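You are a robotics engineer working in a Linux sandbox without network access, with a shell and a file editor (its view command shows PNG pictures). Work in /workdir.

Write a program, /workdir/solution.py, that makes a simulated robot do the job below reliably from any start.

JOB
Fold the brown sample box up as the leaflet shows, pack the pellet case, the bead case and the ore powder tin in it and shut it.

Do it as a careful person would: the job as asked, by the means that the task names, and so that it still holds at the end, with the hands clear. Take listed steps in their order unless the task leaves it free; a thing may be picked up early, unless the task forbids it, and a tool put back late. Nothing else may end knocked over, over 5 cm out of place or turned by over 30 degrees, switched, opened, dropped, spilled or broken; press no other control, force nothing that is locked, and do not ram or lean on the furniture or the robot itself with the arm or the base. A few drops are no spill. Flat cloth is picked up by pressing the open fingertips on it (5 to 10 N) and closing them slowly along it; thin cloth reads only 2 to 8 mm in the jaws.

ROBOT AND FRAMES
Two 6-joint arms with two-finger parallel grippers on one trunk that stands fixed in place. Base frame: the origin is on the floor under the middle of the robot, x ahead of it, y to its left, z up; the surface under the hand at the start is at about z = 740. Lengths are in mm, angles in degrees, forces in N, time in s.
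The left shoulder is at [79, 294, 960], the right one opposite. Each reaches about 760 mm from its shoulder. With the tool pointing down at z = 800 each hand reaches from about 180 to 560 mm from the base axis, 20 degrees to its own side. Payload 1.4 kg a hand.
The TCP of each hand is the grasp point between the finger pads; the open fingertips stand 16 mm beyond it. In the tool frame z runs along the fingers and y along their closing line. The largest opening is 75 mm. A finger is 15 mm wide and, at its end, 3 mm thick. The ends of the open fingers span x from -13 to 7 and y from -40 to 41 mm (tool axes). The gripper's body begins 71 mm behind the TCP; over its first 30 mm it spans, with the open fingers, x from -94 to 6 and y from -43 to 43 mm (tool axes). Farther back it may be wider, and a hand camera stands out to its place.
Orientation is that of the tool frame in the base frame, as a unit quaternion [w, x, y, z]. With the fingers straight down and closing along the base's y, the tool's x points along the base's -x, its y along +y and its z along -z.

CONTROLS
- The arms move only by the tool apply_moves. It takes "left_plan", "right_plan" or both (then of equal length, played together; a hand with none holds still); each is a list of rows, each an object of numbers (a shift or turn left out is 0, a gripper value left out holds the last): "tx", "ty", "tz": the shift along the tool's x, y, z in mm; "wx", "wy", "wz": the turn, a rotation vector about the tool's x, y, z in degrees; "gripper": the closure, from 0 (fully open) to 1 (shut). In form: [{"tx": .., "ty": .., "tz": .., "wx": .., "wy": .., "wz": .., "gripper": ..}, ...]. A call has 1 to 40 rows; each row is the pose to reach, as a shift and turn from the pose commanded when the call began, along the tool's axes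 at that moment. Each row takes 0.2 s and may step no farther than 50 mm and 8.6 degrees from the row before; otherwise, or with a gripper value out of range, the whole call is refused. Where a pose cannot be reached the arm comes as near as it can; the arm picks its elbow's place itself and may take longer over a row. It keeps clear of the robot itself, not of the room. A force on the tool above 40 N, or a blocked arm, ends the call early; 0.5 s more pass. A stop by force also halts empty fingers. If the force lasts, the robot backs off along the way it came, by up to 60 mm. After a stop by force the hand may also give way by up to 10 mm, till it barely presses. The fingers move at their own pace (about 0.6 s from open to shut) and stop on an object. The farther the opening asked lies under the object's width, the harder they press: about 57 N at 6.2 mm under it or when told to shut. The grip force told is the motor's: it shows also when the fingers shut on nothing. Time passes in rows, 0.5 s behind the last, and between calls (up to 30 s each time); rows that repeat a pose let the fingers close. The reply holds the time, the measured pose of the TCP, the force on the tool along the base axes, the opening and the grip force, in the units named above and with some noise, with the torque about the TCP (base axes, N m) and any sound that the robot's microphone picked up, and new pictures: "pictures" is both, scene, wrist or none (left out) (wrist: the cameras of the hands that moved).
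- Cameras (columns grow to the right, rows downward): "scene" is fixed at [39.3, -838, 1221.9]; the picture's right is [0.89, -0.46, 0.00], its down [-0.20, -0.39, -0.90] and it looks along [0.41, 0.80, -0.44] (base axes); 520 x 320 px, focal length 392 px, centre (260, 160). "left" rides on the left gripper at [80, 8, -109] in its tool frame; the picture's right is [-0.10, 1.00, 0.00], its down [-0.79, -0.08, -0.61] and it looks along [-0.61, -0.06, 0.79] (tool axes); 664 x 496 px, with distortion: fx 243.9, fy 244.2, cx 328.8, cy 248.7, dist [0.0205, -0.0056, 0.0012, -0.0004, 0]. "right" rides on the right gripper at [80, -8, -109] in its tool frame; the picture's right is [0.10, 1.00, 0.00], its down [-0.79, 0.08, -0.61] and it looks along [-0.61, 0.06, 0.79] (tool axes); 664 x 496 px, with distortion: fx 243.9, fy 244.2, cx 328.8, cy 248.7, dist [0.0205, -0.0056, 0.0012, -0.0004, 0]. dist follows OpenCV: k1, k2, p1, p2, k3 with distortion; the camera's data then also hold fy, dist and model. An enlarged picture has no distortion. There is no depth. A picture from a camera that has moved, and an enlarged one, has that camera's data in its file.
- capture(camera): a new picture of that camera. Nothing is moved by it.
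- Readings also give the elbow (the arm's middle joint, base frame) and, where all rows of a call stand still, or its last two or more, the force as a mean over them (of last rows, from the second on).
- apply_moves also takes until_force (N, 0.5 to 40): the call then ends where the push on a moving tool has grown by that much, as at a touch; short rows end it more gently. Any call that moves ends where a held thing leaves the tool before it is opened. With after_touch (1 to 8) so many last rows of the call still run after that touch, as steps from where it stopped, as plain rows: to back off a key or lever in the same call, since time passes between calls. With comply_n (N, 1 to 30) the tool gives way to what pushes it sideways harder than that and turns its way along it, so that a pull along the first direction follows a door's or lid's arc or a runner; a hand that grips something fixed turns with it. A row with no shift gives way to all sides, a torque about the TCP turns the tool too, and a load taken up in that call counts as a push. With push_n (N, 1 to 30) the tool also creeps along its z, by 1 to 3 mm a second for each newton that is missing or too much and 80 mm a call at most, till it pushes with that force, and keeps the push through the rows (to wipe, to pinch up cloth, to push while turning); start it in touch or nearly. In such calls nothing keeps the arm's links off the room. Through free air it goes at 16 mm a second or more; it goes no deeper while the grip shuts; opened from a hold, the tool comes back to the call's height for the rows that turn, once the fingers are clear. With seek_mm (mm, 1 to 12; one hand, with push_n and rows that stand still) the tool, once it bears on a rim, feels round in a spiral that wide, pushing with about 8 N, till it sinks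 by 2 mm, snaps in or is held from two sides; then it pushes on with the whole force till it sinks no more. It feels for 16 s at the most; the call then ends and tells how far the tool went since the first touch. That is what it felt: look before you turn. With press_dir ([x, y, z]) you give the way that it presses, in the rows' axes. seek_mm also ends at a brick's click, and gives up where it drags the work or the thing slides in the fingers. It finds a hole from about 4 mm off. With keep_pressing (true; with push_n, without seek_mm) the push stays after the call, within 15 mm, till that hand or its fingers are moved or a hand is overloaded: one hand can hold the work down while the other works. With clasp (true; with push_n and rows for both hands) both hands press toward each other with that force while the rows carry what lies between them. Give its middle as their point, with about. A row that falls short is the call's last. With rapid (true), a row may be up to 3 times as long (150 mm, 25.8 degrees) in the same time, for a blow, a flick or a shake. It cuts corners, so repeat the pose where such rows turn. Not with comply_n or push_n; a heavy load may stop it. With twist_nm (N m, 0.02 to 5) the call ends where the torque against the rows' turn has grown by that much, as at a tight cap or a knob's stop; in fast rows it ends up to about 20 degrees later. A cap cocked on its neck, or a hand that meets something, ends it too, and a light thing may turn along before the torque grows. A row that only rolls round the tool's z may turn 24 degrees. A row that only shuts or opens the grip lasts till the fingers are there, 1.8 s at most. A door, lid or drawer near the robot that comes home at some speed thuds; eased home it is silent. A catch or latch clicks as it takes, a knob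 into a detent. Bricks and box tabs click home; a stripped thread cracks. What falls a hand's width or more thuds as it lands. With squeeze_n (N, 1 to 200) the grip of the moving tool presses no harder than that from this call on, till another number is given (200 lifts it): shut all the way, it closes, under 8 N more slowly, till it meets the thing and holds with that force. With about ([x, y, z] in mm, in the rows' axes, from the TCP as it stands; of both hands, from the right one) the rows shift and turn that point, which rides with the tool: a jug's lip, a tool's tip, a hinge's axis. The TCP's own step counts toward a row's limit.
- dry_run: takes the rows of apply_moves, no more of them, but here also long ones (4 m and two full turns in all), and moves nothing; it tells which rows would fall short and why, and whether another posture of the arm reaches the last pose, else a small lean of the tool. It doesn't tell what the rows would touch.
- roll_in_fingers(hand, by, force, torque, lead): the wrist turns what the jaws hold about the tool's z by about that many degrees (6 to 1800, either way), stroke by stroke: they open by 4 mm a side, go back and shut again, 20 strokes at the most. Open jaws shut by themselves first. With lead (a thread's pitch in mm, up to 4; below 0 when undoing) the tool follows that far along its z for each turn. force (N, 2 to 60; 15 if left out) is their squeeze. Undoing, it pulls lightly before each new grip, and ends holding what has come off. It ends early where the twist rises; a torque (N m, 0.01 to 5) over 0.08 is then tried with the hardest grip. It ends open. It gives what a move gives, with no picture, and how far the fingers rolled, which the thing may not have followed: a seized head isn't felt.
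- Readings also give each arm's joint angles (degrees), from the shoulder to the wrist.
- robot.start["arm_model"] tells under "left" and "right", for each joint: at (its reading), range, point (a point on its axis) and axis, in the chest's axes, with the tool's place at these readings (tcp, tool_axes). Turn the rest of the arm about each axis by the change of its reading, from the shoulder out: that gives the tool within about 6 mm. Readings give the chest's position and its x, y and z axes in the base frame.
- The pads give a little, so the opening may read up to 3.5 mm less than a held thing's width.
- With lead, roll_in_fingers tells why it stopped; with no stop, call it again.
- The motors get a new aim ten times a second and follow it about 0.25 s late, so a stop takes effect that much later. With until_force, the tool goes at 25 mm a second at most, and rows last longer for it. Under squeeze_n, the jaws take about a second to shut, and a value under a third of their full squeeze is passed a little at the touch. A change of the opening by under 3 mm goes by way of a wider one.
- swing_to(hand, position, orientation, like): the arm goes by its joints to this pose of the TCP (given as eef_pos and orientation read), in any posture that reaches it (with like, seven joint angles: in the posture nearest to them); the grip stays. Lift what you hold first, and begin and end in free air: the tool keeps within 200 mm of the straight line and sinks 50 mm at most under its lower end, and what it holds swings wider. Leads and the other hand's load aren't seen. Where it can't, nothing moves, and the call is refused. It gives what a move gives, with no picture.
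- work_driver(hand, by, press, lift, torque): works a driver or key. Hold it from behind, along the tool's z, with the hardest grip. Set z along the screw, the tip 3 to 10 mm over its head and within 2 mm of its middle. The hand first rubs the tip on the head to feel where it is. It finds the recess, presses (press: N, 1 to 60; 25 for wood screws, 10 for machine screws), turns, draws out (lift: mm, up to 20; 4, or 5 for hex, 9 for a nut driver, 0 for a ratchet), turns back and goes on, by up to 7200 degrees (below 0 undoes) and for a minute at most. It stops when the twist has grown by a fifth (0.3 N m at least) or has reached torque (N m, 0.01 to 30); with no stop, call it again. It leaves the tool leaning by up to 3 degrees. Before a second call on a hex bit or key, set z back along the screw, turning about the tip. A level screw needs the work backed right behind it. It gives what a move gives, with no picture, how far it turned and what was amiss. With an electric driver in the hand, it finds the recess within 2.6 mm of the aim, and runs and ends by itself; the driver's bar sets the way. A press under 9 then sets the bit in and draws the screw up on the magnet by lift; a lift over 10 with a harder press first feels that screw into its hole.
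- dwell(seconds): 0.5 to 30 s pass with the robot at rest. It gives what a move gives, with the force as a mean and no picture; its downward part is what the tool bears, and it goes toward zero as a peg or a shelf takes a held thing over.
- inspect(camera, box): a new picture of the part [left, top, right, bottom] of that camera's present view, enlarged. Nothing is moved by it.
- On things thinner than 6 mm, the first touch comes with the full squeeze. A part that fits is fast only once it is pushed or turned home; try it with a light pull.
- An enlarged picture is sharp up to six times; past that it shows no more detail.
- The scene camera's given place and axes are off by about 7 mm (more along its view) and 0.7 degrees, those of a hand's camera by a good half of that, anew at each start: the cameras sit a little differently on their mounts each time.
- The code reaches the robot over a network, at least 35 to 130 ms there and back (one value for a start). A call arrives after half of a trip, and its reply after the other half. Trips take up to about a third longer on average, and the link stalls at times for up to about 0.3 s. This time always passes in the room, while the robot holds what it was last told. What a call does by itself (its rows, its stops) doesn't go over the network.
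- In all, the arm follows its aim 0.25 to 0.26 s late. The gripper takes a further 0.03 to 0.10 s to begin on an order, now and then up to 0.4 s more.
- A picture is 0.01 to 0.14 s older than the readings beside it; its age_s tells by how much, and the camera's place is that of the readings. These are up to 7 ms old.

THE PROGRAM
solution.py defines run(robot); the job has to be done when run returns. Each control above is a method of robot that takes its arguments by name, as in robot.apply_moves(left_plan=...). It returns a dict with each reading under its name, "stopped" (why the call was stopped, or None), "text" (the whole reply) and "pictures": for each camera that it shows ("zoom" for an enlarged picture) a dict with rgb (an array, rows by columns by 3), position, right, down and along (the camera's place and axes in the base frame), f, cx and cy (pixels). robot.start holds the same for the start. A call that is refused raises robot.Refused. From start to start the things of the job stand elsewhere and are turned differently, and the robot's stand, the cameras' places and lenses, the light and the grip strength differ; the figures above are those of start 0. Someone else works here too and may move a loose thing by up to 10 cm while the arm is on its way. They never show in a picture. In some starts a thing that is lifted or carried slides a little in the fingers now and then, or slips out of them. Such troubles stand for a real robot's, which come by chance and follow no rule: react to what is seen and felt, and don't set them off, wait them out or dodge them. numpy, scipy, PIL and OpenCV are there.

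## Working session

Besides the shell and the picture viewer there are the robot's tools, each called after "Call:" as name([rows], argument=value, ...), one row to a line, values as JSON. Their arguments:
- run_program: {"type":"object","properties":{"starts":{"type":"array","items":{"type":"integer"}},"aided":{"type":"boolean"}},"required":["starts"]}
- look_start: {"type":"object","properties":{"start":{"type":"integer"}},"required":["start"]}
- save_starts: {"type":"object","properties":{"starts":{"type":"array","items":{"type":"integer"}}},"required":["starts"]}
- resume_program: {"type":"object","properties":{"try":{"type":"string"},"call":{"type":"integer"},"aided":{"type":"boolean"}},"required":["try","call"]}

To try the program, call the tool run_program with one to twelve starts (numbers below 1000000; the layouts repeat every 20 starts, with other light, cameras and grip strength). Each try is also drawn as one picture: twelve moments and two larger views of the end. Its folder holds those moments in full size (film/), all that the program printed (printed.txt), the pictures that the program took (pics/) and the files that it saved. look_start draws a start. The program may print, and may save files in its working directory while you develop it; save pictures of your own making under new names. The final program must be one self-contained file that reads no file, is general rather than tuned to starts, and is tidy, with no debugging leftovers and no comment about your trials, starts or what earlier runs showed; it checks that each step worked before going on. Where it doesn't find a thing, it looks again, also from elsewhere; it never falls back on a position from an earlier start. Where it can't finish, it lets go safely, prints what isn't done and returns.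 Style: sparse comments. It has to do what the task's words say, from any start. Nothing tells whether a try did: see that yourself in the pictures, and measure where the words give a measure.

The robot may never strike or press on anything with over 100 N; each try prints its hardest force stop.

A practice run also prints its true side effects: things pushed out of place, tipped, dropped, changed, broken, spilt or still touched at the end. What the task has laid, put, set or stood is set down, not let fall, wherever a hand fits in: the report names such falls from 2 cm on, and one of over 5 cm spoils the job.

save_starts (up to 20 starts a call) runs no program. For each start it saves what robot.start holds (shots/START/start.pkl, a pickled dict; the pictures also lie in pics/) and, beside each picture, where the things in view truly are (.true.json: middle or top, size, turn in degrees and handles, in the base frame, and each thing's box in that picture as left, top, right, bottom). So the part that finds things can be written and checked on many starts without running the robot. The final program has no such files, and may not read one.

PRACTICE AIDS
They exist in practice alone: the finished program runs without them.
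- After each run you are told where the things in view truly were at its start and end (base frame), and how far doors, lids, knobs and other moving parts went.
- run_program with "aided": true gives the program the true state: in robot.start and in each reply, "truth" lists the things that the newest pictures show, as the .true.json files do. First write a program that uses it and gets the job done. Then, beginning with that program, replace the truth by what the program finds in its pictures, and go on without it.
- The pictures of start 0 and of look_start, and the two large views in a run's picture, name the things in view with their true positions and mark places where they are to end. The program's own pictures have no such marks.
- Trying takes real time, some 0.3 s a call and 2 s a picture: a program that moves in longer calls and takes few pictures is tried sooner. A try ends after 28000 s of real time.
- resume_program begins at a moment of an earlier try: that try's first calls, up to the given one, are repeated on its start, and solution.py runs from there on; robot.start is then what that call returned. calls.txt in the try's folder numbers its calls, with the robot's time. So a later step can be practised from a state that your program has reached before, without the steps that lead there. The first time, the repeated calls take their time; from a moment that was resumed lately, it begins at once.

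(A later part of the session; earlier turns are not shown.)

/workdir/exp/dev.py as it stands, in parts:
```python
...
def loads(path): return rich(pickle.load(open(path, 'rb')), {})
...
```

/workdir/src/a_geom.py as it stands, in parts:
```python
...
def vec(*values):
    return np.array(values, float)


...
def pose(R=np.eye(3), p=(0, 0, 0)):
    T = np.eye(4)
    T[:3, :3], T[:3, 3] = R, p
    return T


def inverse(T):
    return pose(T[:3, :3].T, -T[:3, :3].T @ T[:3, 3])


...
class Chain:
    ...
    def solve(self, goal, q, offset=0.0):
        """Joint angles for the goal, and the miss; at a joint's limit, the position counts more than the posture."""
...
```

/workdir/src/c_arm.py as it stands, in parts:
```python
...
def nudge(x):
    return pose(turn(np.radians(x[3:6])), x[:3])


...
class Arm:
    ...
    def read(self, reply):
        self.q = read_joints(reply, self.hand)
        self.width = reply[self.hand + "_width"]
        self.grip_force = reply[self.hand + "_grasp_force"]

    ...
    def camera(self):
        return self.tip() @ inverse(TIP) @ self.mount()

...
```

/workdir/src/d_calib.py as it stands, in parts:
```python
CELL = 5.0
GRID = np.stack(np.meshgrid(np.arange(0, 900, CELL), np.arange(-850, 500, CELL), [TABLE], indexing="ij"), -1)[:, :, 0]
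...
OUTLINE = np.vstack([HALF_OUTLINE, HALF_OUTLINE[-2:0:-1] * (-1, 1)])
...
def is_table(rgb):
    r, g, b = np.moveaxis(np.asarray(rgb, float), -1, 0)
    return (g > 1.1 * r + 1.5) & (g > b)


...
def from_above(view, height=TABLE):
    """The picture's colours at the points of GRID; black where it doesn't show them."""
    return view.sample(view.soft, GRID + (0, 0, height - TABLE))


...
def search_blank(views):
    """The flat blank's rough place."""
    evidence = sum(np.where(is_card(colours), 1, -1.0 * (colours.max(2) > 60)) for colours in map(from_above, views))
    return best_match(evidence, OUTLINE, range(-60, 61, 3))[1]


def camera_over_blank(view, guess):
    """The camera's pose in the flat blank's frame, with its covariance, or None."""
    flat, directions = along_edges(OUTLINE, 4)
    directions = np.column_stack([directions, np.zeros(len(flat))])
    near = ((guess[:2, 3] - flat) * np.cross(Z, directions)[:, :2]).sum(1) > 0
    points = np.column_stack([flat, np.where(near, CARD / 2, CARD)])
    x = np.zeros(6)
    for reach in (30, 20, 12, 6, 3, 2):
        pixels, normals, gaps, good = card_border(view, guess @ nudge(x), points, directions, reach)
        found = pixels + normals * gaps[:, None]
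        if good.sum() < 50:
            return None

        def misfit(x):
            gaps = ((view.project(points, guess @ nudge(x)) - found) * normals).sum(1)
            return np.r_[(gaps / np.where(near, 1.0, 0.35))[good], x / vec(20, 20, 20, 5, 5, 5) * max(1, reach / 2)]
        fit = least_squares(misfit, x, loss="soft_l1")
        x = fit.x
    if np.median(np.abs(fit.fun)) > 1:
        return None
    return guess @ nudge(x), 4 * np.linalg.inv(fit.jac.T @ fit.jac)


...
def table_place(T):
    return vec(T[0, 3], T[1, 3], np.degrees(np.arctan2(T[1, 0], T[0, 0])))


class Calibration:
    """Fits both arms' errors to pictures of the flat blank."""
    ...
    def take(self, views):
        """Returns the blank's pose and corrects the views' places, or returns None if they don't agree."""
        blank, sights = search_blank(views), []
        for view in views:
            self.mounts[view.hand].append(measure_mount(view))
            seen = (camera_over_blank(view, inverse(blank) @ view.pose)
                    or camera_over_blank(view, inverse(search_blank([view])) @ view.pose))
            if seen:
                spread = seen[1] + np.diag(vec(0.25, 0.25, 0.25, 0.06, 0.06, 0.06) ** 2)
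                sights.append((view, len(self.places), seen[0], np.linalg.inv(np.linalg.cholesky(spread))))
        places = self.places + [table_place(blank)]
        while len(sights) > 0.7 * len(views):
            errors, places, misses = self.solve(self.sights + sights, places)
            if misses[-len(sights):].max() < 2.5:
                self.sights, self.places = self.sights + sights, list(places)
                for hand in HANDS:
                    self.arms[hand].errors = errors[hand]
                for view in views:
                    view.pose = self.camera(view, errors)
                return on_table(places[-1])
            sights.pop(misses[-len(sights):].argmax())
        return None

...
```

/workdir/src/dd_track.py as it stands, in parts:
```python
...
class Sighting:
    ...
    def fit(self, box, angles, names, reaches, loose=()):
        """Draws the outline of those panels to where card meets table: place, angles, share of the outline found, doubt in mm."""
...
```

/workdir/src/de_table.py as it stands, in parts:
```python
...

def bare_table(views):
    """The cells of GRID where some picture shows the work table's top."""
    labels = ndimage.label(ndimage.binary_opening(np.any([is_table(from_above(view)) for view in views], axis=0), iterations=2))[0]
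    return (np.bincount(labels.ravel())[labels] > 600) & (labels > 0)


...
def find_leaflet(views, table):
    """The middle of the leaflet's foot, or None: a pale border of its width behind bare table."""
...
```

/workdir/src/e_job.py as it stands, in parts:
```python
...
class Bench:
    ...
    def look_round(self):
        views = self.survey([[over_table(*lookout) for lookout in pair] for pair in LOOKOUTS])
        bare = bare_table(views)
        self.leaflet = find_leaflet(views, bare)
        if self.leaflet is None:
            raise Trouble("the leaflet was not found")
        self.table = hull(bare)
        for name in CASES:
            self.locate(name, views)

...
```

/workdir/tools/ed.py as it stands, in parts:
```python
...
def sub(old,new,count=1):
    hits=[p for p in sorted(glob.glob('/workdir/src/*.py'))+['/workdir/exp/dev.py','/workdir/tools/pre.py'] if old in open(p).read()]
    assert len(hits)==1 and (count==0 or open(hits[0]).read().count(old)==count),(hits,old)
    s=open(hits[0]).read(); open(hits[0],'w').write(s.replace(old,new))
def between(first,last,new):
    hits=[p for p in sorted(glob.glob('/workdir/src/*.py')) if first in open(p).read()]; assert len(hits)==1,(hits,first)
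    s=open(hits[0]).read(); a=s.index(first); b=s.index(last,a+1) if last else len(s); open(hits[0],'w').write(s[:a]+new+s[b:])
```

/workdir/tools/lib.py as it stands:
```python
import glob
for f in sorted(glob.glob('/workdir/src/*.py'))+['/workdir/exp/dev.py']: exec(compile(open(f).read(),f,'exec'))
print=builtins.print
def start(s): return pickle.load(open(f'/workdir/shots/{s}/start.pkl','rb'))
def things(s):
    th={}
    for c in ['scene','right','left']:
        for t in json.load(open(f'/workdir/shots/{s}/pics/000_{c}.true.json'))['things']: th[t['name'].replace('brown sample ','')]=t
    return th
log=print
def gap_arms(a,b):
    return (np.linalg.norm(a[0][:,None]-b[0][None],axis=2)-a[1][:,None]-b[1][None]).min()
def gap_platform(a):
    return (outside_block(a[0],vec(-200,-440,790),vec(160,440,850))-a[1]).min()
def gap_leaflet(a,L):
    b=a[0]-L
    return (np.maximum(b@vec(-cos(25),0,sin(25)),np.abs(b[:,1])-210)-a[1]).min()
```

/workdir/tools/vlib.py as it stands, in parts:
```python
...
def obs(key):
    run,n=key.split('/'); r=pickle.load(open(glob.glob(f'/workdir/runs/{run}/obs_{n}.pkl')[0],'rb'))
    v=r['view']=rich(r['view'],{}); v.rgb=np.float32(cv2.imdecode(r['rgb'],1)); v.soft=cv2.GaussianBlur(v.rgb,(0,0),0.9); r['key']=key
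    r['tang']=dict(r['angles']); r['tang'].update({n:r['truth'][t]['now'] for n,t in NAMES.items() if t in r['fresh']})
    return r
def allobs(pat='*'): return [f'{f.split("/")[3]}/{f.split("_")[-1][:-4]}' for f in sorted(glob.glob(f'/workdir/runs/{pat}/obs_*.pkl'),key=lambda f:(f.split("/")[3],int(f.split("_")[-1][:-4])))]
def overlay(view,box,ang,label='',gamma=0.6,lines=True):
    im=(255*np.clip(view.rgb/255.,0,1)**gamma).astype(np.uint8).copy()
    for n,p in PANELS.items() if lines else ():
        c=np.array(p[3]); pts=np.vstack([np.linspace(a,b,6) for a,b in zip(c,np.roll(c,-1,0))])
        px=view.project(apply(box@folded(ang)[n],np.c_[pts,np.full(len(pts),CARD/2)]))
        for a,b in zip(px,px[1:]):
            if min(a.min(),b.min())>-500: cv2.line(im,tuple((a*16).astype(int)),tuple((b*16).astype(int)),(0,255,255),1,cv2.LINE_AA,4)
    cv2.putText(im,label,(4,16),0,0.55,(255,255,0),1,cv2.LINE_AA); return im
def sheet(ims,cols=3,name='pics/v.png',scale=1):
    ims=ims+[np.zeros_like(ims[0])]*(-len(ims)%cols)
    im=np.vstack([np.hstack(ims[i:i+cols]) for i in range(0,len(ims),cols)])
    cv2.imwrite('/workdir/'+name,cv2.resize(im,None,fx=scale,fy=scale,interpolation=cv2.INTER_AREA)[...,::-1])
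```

```bash
cd /workdir && cut -c1-200 runs/063_start14/out.txt | head -12; cut -c1-200 runs/063_start3/out.txt | head -24; cat > /tmp/v.py <<'E'
exec(open('/workdir/tools/vlib.py').read())
ims=[]
for k in allobs('063_start14')[:8]+allobs('063_start3')[:8]:
    r=obs(k)
    ims.append(overlay(r['view'],r['box'],r['tang'],k,lines=False,gamma=0.8))
sheet(ims,4,scale=0.6)
E
python3 /tmp/v.py
```

```text
== look_round #0 t0 06:11:00 
calib [ 453.7 -209.3    4.8] miss [2.8 0.3 1.1 0.3 1.1 0.3 6.6 0.2] 1s
calib [ 454.  -211.8    4.5] miss [0.4 0.3 0.2 0.3 0.2 0.3 0.2] 1s
PRINT While finding the things: the leaflet was not found.
== look_round #22 t36 06:11:53 
calib [ 456.7 -223.2    4. ] miss [ 2.   0.5  6.4  0.4  1.4  0.6  0.6  2.1  0.4 10.   0.6  1.5  0.5  0.8] 1s
calib [ 454.2 -211.7    4.5] miss [0.4 0.5 0.3 0.4 0.3 0.4 0.5 0.6 0.4 0.7 0.4 0.5 0.7] 1s
PRINT While finding the things: the leaflet was not found.
== look_round #44 t71 06:12:48 
calib [ 453.4 -211.7    4.6] miss [0.4 0.5 0.4 0.5 0.2 0.8 0.5 0.6 0.5 0.6 0.5 0.5 0.8 0.5 0.4 0.4 0.6 1.1 0.7] 2s
PRINT While finding the things: the leaflet was not found.
== look_round #66 t106 06:13:46 
== look_round #0 t0 06:10:59 
PRINT While finding the things: the pictures do not agree on where the blank lies.
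== look_round #22 t34 06:11:48 
calib [ 534.5 -151.9   -9. ] miss [ 0.8  5.4  2.   0.8 10.6  0.7] 1s
PRINT While finding the things: the pictures do not agree on where the blank lies.
== look_round #44 t68 06:12:40 
PRINT While finding the things: the pictures do not agree on where the blank lies.
== look_round #66 t102 06:13:34 
calib [ 521.7 -130.1   -4.1] miss [1.2 0.3 2.7 1.1 0.2 1.7] 0s
PRINT While finding the things: the pictures do not agree on where the blank lies.
== look_round #88 t136 06:14:25 
calib [ 526.8 -142.4   -6.4] miss [0.9 3.7 2.5 0.7 9.1 0.9] 0s
PRINT While finding the things: the pictures do not agree on where the blank lies.
== look_round #110 t170 06:15:05 
calib [ 523.1 -130.4   -4.2] miss [0.9 0.2 2.4 0.8 0.2 1.2] 0s
             ~^^^^^^
  File "solution.py", line 914, in look_round
    raise Trouble("the leaflet was not found")
<run_path>.Trouble: the leaflet was not found

   #131 run:1500 PEEK box 512,-112,-2 t0 
```

View /workdir/pics/v.png

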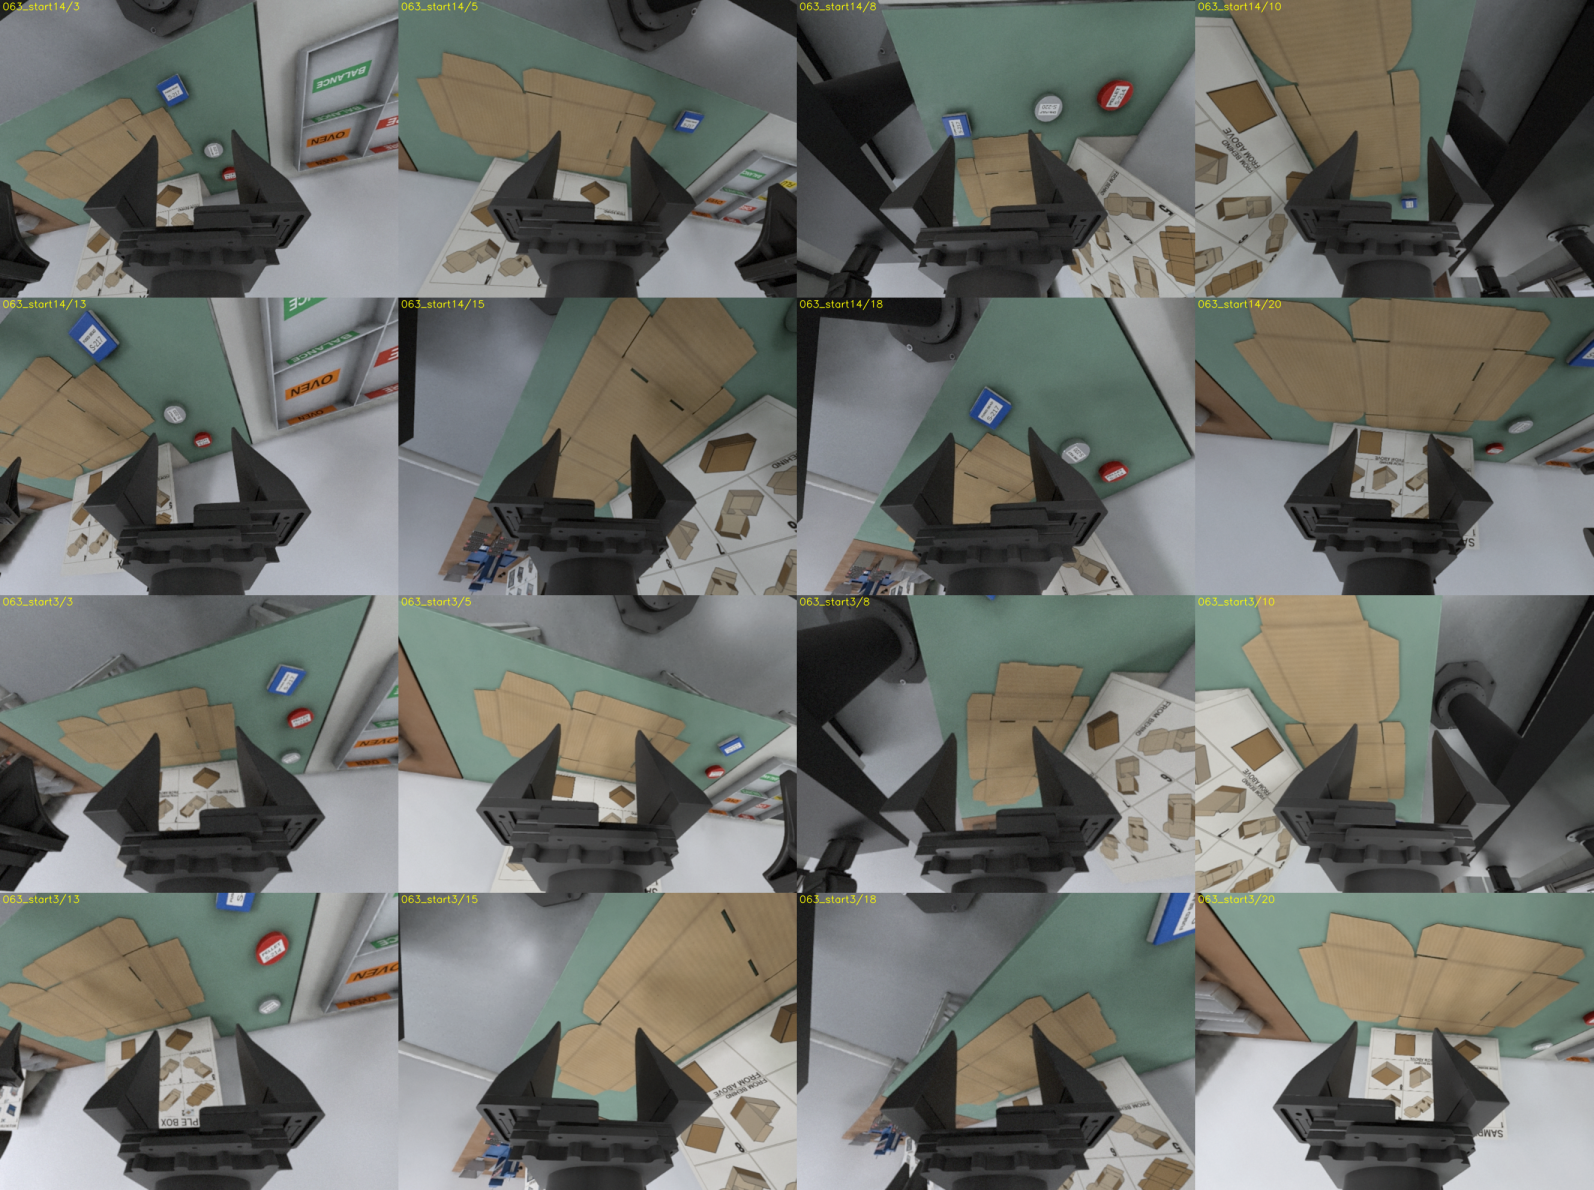

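```bash
cd /workdir && cat tools/lib.py | head -20; cat > tools/calall.py <<'E'
exec(open('/workdir/tools/vlib.py').read())
import sys
runs=sorted(os.path.dirname(f).split('/')[-1] for p in (sys.argv[1:] or ['*']) for f in glob.glob(f'/workdir/runs/{p}/state_0.pkl'))
for run in runs:
    keys=allobs(run); rs=[r for r in map(obs,keys[:48]) if r['where'].startswith('survey')]
    sets=[rs[i:i+8] for i in range(0,len(rs)-7,8)][:6 if run in('063_start3','063_start14') else 1]
    for rs in sets[:3]:
        job=loads(f'/workdir/runs/{run}/state_0.pkl'); cal=Calibration(job.arms); views=[r['view'] for r in rs]
        for v in views: v.pose=cal.camera(v,{h:a.errors for h,a in job.arms.items()})
        out=[]; solve=cal.solve
        def spy(s,p):
            r=solve(s,p); m=dict(zip([id(x[0]) for x in s],r[2])); out.append(' '.join(f'{m[id(v)]:.1f}' if id(v) in m else '---' for v in views)); return r
        cal.solve=spy; t0=time.time()
        B=cal.take(views); t=rs[-1]['truth']; b=t['box']; lf=[v for k,v in t.items() if 'leaflet' in k]
        e=table_place(B)-vec(*b['centre'][:2],(b['yaw']+360)%360-180) if B is not None else None
        L=None
        if B is not None:
            bare=bare_table(views) if 'blank' not in bare_table.__code__.co_varnames else bare_table(views,B); L=find_leaflet(views,bare)
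        builtins.print(run,np.round(b['centre'][:2]),'e',e,'|',out[0] if out else '','|',len(out),out[-1] if len(out)>1 else '','| leaflet',None if L is None else L[:2]-lf[0]['centre'][:2]+(68,0),f'{time.time()-t0:.0f}s')
E
python3 tools/calall.py
```

```text
import glob
for f in sorted(glob.glob('/workdir/src/*.py'))+['/workdir/exp/dev.py']: exec(compile(open(f).read(),f,'exec'))
print=builtins.print
def start(s): return pickle.load(open(f'/workdir/shots/{s}/start.pkl','rb'))
def things(s):
    th={}
    for c in ['scene','right','left']:
        for t in json.load(open(f'/workdir/shots/{s}/pics/000_{c}.true.json'))['things']: th[t['name'].replace('brown sample ','')]=t
    return th
log=print
def gap_arms(a,b):
    return (np.linalg.norm(a[0][:,None]-b[0][None],axis=2)-a[1][:,None]-b[1][None]).min()
def gap_platform(a):
    return (outside_block(a[0],vec(-200,-440,790),vec(160,440,850))-a[1]).min()
def gap_leaflet(a,L):
    b=a[0]-L
    return (np.maximum(b@vec(-cos(25),0,sin(25)),np.abs(b[:,1])-210)-a[1]).min()Traceback (most recent call last):
  File "/workdir/tools/calall.py", line 19, in <module>
    builtins.print(run,np.round(b['centre'][:2]),'e',e,'|',out[0] if out else '','|',len(out),out[-1] if len(out)>1 else '','| leaflet',None if L is None else L[:2]-lf[0]['centre'][:2]+(68,0),f'{time.time()-t0:.0f}s')
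                                                                                                                                                                     ~~^^^
IndexError: list index out of range
```

```bash
cd /workdir && python3 - <<'E'
exec(open('/workdir/tools/vlib.py').read())
print([k for k in things(3)]); print([v for k,v in things(3).items() if 'leaf' in k or 'instr' in k]); print(list(obs('063_start3/20')['truth']))
E
grep -n "leaflet" tools/pre.py | head
```

```text
['box', 'pellet case', 'box inside', 'bead case', 'ore powder tin', 'box right side', 'box right back ear', 'box right front ear', 'box inner wall', 'box wall top', 'box back wall', 'box front wall', 'box right lid wing', 'box lid', 'box left side', 'box left back ear']
[]
['box', 'pellet case', 'inside', 'bead case', 'ore powder tin', 'right side', 'right back ear', 'right front ear', 'inner wall', 'wall top', 'back wall', 'front wall', 'right lid wing', 'lid', 'left side', 'left back ear', 'lid flap', 'left lid wing']
16:            g=gap_arms(*B),min(map(gap_platform,B)),min(gap_leaflet(b,L['leaflet']) for b in B),min((outside_block(b[0],vec(0,L['left']+40,0),vec(2e3,2e3,785))-b[1]).min() for b in B)
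17:            for kind,v,lim in zip(('arms','platform','leaflet','tray'),g,(15,22,8,5)):
66:bare_table=lambda v:(GRID[...,0]>=L['front'])&(GRID[...,0]<L['front']+495)&(GRID[...,1]<=L['left'])&(GRID[...,1]>L['left']-880)&~((GRID[...,0]>L['leaflet'][0])&(np.abs(GRID[...,1]-L['leaflet'][1])<210))&np.all([np.linalg.norm(GRID[...,:2]-c[:2],axis=2)>27 for c in L['cases'].values()],0)
67:find_leaflet=lambda *a:L['leaflet']
72:    print('layout',s,L['leaflet'],L['front'],L['left']); times=[]
```

```bash
cd /workdir && sed -n 56,80p tools/pre.py | cut -c1-260; ls *.pkl *.json tools/*.pkl tools/*.json 2>/dev/null
```

```text
        elif n=='back' and f=='raise_back': j.angles[n]=25
Bench.observe=observe
Folder.check_grip=lambda *a,**k:None
Calibration.take=lambda s,v:J.box
def locate(j,name,views):
    w=j.arms['left'].way
    if name not in j.cases: j.cases[name]=L['cases'][name]
    elif sys._getframe(1).f_code.co_name=='draw_near': j.cases[name]=vec(*w.T[:2,3],j.cases[name][2]); print('    DRAW',name,j.cases[name])
    elif w.width==64: j.cases[name]=vec(*w.T[:2,3],np.degrees(np.arctan2(w.T[1,1],w.T[0,1]))); print('   ',name,'->',j.cases[name],'lean',round(np.degrees(np.arccos(-w.T[2,2]))))
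Bench.locate=locate
bare_table=lambda v:(GRID[...,0]>=L['front'])&(GRID[...,0]<L['front']+495)&(GRID[...,1]<=L['left'])&(GRID[...,1]>L['left']-880)&~((GRID[...,0]>L['leaflet'][0])&(np.abs(GRID[...,1]-L['leaflet'][1])<210))&np.all([np.linalg.norm(GRID[...,:2]-c[:2],axis=2)>27 for 
find_leaflet=lambda *a:L['leaflet']
a=sys.argv[1:]; steps=STEPS[STEPS.index(a[1]) if len(a)>1 else 0:STEPS.index(a[2])+1 if len(a)>2 else None]
for s in eval(f'[{a[0]}]'):
    L=LAY[s]; R=Fake(start(s)); J=Packer(R); J.box=on_table(L['box']); Q={h:J.arms[h].q for h in HANDS}; W={h:75 for h in HANDS}; seen={}; PICS=[]; worst.clear()
    for h in HANDS: ROWS[h].clear()
    print('layout',s,L['leaflet'],L['front'],L['left']); times=[]
    for name in STEPS[:STEPS.index(steps[-1])+1]:
        if name==steps[0]:
            worst.clear()
            if len(a)>3: J.box=on_table(vec(*map(float,a[3:6]))); J.settle=lambda *a:False
        try: getattr(J,name)(); times.append(round(R.t))
        except Trouble as e: print('  TROUBLE',name,e,[f'{f.name}:{f.lineno}' for f in traceback.extract_tb(e.__traceback__)][1:-1])
    print('   t',times,'calls',R.n,'pics',len(PICS))
    for k,v in worst.items(): print('   ',*k,v)
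tools/layouts.pkl
```

```bash
cd /workdir && python3 - <<'E'
s=open('tools/calall.py').read()
s=s.replace("L[:2]-lf[0]['centre'][:2]+(68,0)","L[:2]-LAY[int(run.split('start')[1])%20]['leaflet'][:2]").replace("import sys\n","import sys\nLAY=pickle.load(open('/workdir/tools/layouts.pkl','rb'))\n")
open('tools/calall.py','w').write(s)
E
python3 tools/calall.py
```

```text
054_start0 [387. -86.] e [ 3.1 -0.8  0.1] | 0.2 0.3 0.4 0.2 0.1 0.2 0.2 0.2 | 1  | leaflet [5. 5.] 2s
054_start2 [ 371. -190.] e [-5.2  0.8 -0.3] | 0.2 0.1 --- 0.2 0.1 0.1 0.2 0.2 | 1  | leaflet [-5.  0.] 2s
056_start11 [ 459. -218.] e [-15.8  -5.6  -0.4] | 2.6 0.2 8.8 0.3 2.0 0.3 5.9 0.2 | 3 0.2 0.2 --- 0.3 0.1 0.3 --- 0.2 | leaflet [-15.   0.] 3s
056_start20 [387. -86.] e [ 3.  -1.6  0. ] | 0.5 0.4 1.5 0.2 0.7 0.1 0.7 0.3 | 1  | leaflet [5. 5.] 2s
056_start4 [ 467. -110.] e [-0.   0.1  0.5] | 0.4 0.2 0.2 0.3 0.2 0.2 0.3 0.3 | 1  | leaflet [ 5. 10.] 2s
056_start6 [279. -68.] e [-9.1  2.9  0.2] | 0.2 0.2 0.7 0.3 0.3 0.2 0.3 0.2 | 1  | leaflet [-5. 10.] 2s
059_start20 [387. -86.] e [ 3.  -1.6  0. ] | 0.5 0.4 1.5 0.3 0.7 0.2 0.7 0.3 | 1  | leaflet [5. 5.] 3s
062_start1 [ 354. -124.] e [-2.3  4.7  0.8] | 0.2 0.6 0.9 0.6 0.7 0.4 0.4 0.4 | 1  | leaflet [-2.5 20. ] 2s
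062_start11 [ 459. -218.] e [-15.8  -4.2  -0.3] | 3.3 0.3 13.3 0.2 2.4 0.2 4.6 0.3 | 3 0.1 0.3 --- 0.2 0.1 0.2 --- 0.3 | leaflet [-15.   5.] 3s
062_start12 [ 419. -179.] e [-5.2 -3.2 -0.8] | 0.2 0.3 0.6 0.4 0.2 0.2 0.4 0.2 | 1  | leaflet [-10.  -5.] 2s
062_start4 [ 467. -110.] e [-0.7 -0.3  0.7] | 0.5 0.2 0.3 0.4 0.4 0.3 0.5 0.2 | 1  | leaflet [ 0. 10.] 3s
062_start6 [279. -68.] e [-9.1  4.5  0.5] | 0.3 0.3 0.7 0.5 0.3 0.3 0.4 0.4 | 1  | leaflet [-5. 10.] 2s
062_start7 [ 357. -219.] e [-23.1   1.9  -0.5] | 2.9 0.3 13.8 0.5 3.3 0.2 4.7 0.3 | 2 0.4 0.3 --- 0.5 0.7 0.2 0.2 0.2 | leaflet [-25.   0.] 3s
063_start13 [ 319. -229.] e [-5.   0.2 -0.4] | 0.3 0.3 --- 0.3 0.6 0.3 0.2 0.3 | 1  | leaflet [-5.  0.] 2s
063_start14 [ 463. -212.] e [-9.   0.3 -0.5] | 3.0 0.3 1.2 0.3 1.1 0.3 6.8 0.1 | 2 0.4 0.3 0.2 0.3 0.2 0.3 --- 0.1 | leaflet None 3s
063_start14 [ 463. -212.] e [-7.8 -0.  -0.5] | 2.6 0.4 7.4 0.4 2.1 0.4 --- 0.5 | 2 0.4 0.4 --- 0.5 0.3 0.3 --- 0.5 | leaflet None 2s
063_start14 [ 463. -212.] e [-8.4 -0.8 -0.2] | 4.5 0.4 9.4 0.4 4.1 0.4 7.3 0.2 | 3 0.5 0.4 --- 0.4 0.5 0.4 --- 0.2 | leaflet None 3s
063_start20 [387. -86.] e [ 2.8 -1.2 -0.1] | 0.4 0.3 1.4 0.3 0.7 0.2 0.6 0.2 | 1  | leaflet [5. 5.] 2s
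063_start3 [ 512. -112.] e None |  | 0  | leaflet None 2s
063_start3 [ 512. -112.] e [ 12.2 -17.7  -2.2] | --- 0.6 0.2 1.8 --- 0.4 0.2 0.4 | 1  | leaflet None 2s
063_start3 [ 512. -112.] e None |  | 0  | leaflet None 2s
```

```bash
cd /workdir && cat tools/ed.py; PYTHONPATH=tools python3 - <<'E'
from ed import *
sub('''"""The camera's pose in the flat blank's frame, with its covariance, or None."""''','''"""How many points of the outline agree, and the camera's pose in the flat blank's frame, with its covariance."""''')
sub('''        if good.sum() < 50:
            return None
''','''        if good.sum() < 30:
            return 0, guess, None
''')
sub('''    if np.median(np.abs(fit.fun)) > 1:
        return None
    return guess @ nudge(x), 4 * np.linalg.inv(fit.jac.T @ fit.jac)
''','''    return (np.abs(fit.fun) < 1.5).sum(), guess @ nudge(x), 4 * np.linalg.inv(fit.jac.T @ fit.jac)
''')
sub('''        fit = least_squares(misfit, x, loss="soft_l1")
        x = fit.x
''','''        fit = least_squares(misfit, x, loss="soft_l1", ftol=1e-3)
        x = fit.x
''')
between('''            seen = (camera_over_blank(view''','''        places = self.places + [table''','''            guesses = [pose(p=shift) @ inverse(place) @ view.pose
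                       for place in (blank, search_blank([view])) for shift in (0 * X, 15 * X, -15 * X, 25 * Y, -25 * Y)]
            agreeing, seen, spread = max((camera_over_blank(view, guess) for guess in guesses), key=lambda result: result[0])
            if agreeing > 70:
                spread = spread + np.diag(vec(0.25, 0.25, 0.25, 0.06, 0.06, 0.06) ** 2)
                sights.append((view, len(self.places), seen, np.linalg.inv(np.linalg.cholesky(spread))))
''')
sub('''def bare_table(views):
    """The cells of GRID where some picture shows the work table's top."""
    labels = ndimage.label(ndimage.binary_opening(np.any([is_table(from_above(view)) for view in views], axis=0), iterations=2))[0]
''','''def bare_table(views, blank):
    """The cells of GRID where the blank lies or some picture shows the work table's top."""
    cells = np.uint8(np.any([is_table(from_above(view)) for view in views], axis=0))
    corners = np.int32((OUTLINE @ blank[:2, :2].T + blank[:2, 3] - GRID[0, 0, :2])[:, ::-1] / CELL + 0.5)
    labels = ndimage.label(ndimage.binary_opening(cv2.fillPoly(cells, [corners], 1), iterations=2))[0]
''')
sub('bare = bare_table(views)','bare = bare_table(views, self.box)')
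E
sed -i 's/^bare_table=lambda v:/bare_table=lambda *v:/' tools/pre.py; python3 tools/calall.py
```

```text
import glob
def sub(old,new,count=1):
    hits=[p for p in sorted(glob.glob('/workdir/src/*.py'))+['/workdir/exp/dev.py','/workdir/tools/pre.py'] if old in open(p).read()]
    assert len(hits)==1 and (count==0 or open(hits[0]).read().count(old)==count),(hits,old)
    s=open(hits[0]).read(); open(hits[0],'w').write(s.replace(old,new))
def between(first,last,new):
    hits=[p for p in sorted(glob.glob('/workdir/src/*.py')) if first in open(p).read()]; assert len(hits)==1,(hits,first)
    s=open(hits[0]).read(); a=s.index(first); b=s.index(last,a+1) if last else len(s); open(hits[0],'w').write(s[:a]+new+s[b:])
054_start0 [387. -86.] e [ 3.1 -0.8  0.1] | 0.2 0.3 0.4 0.2 0.1 0.2 0.2 0.2 | 1  | leaflet [5. 5.] 9s
054_start2 [ 371. -190.] e [-5.2  0.7 -0.3] | 1.2 0.1 5.5 0.2 2.4 0.1 2.4 0.2 | 2 0.2 0.1 --- 0.2 0.1 0.1 0.2 0.2 | leaflet [-5.  0.] 8s
056_start11 [ 459. -218.] e [-15.8  -5.6  -0.4] | 4.6 0.2 11.3 0.3 2.9 0.3 5.4 0.2 | 3 0.2 0.2 --- 0.3 0.1 0.3 --- 0.2 | leaflet [-15.   0.] 9s
056_start20 [387. -86.] e [ 3.2 -1.9 -0. ] | 0.6 0.4 1.7 0.2 0.8 0.1 0.8 0.3 | 1  | leaflet [5. 5.] 8s
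056_start4 [ 467. -110.] e [-0.   0.1  0.5] | 0.4 0.2 0.2 0.3 0.2 0.2 0.3 0.3 | 1  | leaflet [ 5. 10.] 8s
056_start6 [279. -68.] e [-9.1  2.8  0.2] | 0.2 0.2 0.7 0.3 0.3 0.2 0.3 0.2 | 1  | leaflet [-5. 10.] 7s
059_start20 [387. -86.] e [ 3.2 -2.  -0. ] | 0.6 0.4 1.7 0.3 0.8 0.2 0.8 0.3 | 1  | leaflet [5. 5.] 7s
062_start1 [ 354. -124.] e [-2.3  4.7  0.9] | 0.2 0.6 0.8 0.6 0.7 0.4 0.4 0.4 | 1  | leaflet [-2.5 20. ] 7s
062_start11 [ 459. -218.] e [-15.9  -4.3  -0.3] | 3.1 0.2 11.0 0.2 2.1 0.2 4.0 0.3 | 3 0.1 0.3 --- 0.2 0.1 0.2 --- 0.3 | leaflet [-15.   5.] 8s
062_start12 [ 419. -179.] e [-5.2 -3.3 -0.8] | 0.2 0.3 0.7 0.4 0.2 0.2 0.4 0.2 | 1  | leaflet [-10.  -5.] 6s
062_start4 [ 467. -110.] e [-0.7 -0.4  0.7] | 0.5 0.2 0.3 0.4 0.3 0.3 0.5 0.2 | 1  | leaflet [ 0. 10.] 7s
062_start6 [279. -68.] e [-9.1  4.5  0.5] | 0.3 0.3 0.7 0.5 0.3 0.3 0.4 0.4 | 1  | leaflet [-5. 10.] 6s
062_start7 [ 357. -219.] e [-23.1   1.7  -0.5] | 3.0 0.3 13.7 0.4 3.2 0.2 4.7 0.2 | 2 0.1 0.3 --- 0.4 0.4 0.3 0.2 0.2 | leaflet [-25.   0.] 7s
063_start13 [ 319. -229.] e [-5.   0.2 -0.4] | 1.7 0.3 11.3 0.4 2.3 0.3 4.4 0.3 | 2 0.3 0.3 --- 0.3 0.6 0.3 0.2 0.2 | leaflet [-5.  0.] 8s
063_start14 [ 463. -212.] e [-9.   0.3 -0.5] | 0.3 0.3 0.2 0.3 0.2 0.3 --- 0.1 | 1  | leaflet [-7.5  5. ] 8s
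063_start14 [ 463. -212.] e [-7.9  0.2 -0.5] | 0.4 0.4 0.3 0.5 0.3 0.3 --- 0.5 | 1  | leaflet [-2.5  5. ] 7s
063_start14 [ 463. -212.] e [-8.4 -0.8 -0.2] | 3.3 0.4 --- 0.4 1.0 0.4 7.0 0.2 | 2 0.5 0.4 --- 0.4 0.4 0.4 --- 0.2 | leaflet [-2.5  5. ] 8s
063_start20 [387. -86.] e [ 2.9 -1.2 -0.1] | 0.4 0.3 1.6 0.3 0.7 0.2 0.7 0.2 | 1  | leaflet [5. 5.] 7s
063_start3 [ 512. -112.] e [ 14.1 -15.9  -2.3] | 8.7 1.7 3.5 4.1 22.9 1.3 2.5 2.5 | 3 0.4 0.2 0.3 --- --- 0.3 0.4 0.2 | leaflet [ 12.5 -15. ] 8s
063_start3 [ 512. -112.] e [ 11.8 -18.7  -2.4] | 41.5 0.7 8.4 1.3 24.7 0.3 11.9 0.4 | 3 --- 0.6 0.3 1.1 --- 0.4 0.2 0.3 | leaflet [ 12.5 -15. ] 8s
063_start3 [ 512. -112.] e [ 12.3 -18.6  -2.5] | 7.8 0.7 3.2 1.1 22.3 0.4 2.5 0.3 | 2 0.5 0.5 0.2 0.9 --- 0.3 0.3 0.2 | leaflet [ 12.5 -20. ] 8s
```

```bash
cd /workdir && cat > /tmp/v.py <<'E'
exec(open('/workdir/tools/vlib.py').read())
ims=[]
for run,idx in (('063_start3',(0,3,4)),('063_start14',(6,)),('062_start7',(2,)),('063_start20',(2,))):
    rs=[obs(k) for k in allobs(run)[:8]]; blank=search_blank([r['view'] for r in rs])
    for i in idx:
        v=rs[i]['view']; n,T,_=max((camera_over_blank(v,inverse(b)@v.pose) for b in (blank,search_blank([v]))),key=lambda r:r[0])
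        v.pose=T; im=overlay(v,np.eye(4),{},f'{rs[i]["key"]} {n}',gamma=.8); im[v.covered>0,2]+=50; ims.append(im)
sheet(ims,3,scale=0.75)
E
python3 /tmp/v.py; grep -n "covered\|shows" src/*.py
```

```text
src/b_view.py:22:    def covered(self):
src/b_view.py:23:        covered = np.pad(np.zeros_like(self.rgb[6:-6, 6:-6, 0], np.uint8), 6, constant_values=1)
src/b_view.py:26:            cv2.polylines(cv2.fillPoly(covered, [corners], 1), [corners], True, 1, 20)
src/b_view.py:27:        return covered
src/b_view.py:47:    def shows(self, pixels):
src/b_view.py:49:        columns, rows = np.int32(np.clip(pixels, 0, np.subtract(self.covered.shape[::-1], 1))).T
src/b_view.py:50:        return self.covered[rows, columns] == 0
src/d_calib.py:62:    return pixels, normals, gaps, (slope.max(1) > 0.6) & view.shows(pixels + normals * gaps[:, None])
src/dd_track.py:48:        seen = (self.depths(frames, middle + skin) > 1 - 4 / distance) & self.view.shows(self.view.project(middle))
src/de_table.py:35:    """A score up to 1, and the place (x, y, yaw) where the picture best shows the case."""
src/de_table.py:60:    """The cells of GRID where the blank lies or some picture shows the work table's top."""
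src/g_pack.py:108:        covered = np.r_[0, np.cumsum(np.linalg.norm(np.diff(corners, axis=0), axis=1) + 1e-3)]
src/g_pack.py:110:        for share in np.linspace(0, 1, int(max(covered[-1] / 36, abs(there - here) / 10)) + 2):
src/g_pack.py:111:            x, y = (np.interp(share * covered[-1], covered, values) for values in np.transpose(corners))
```

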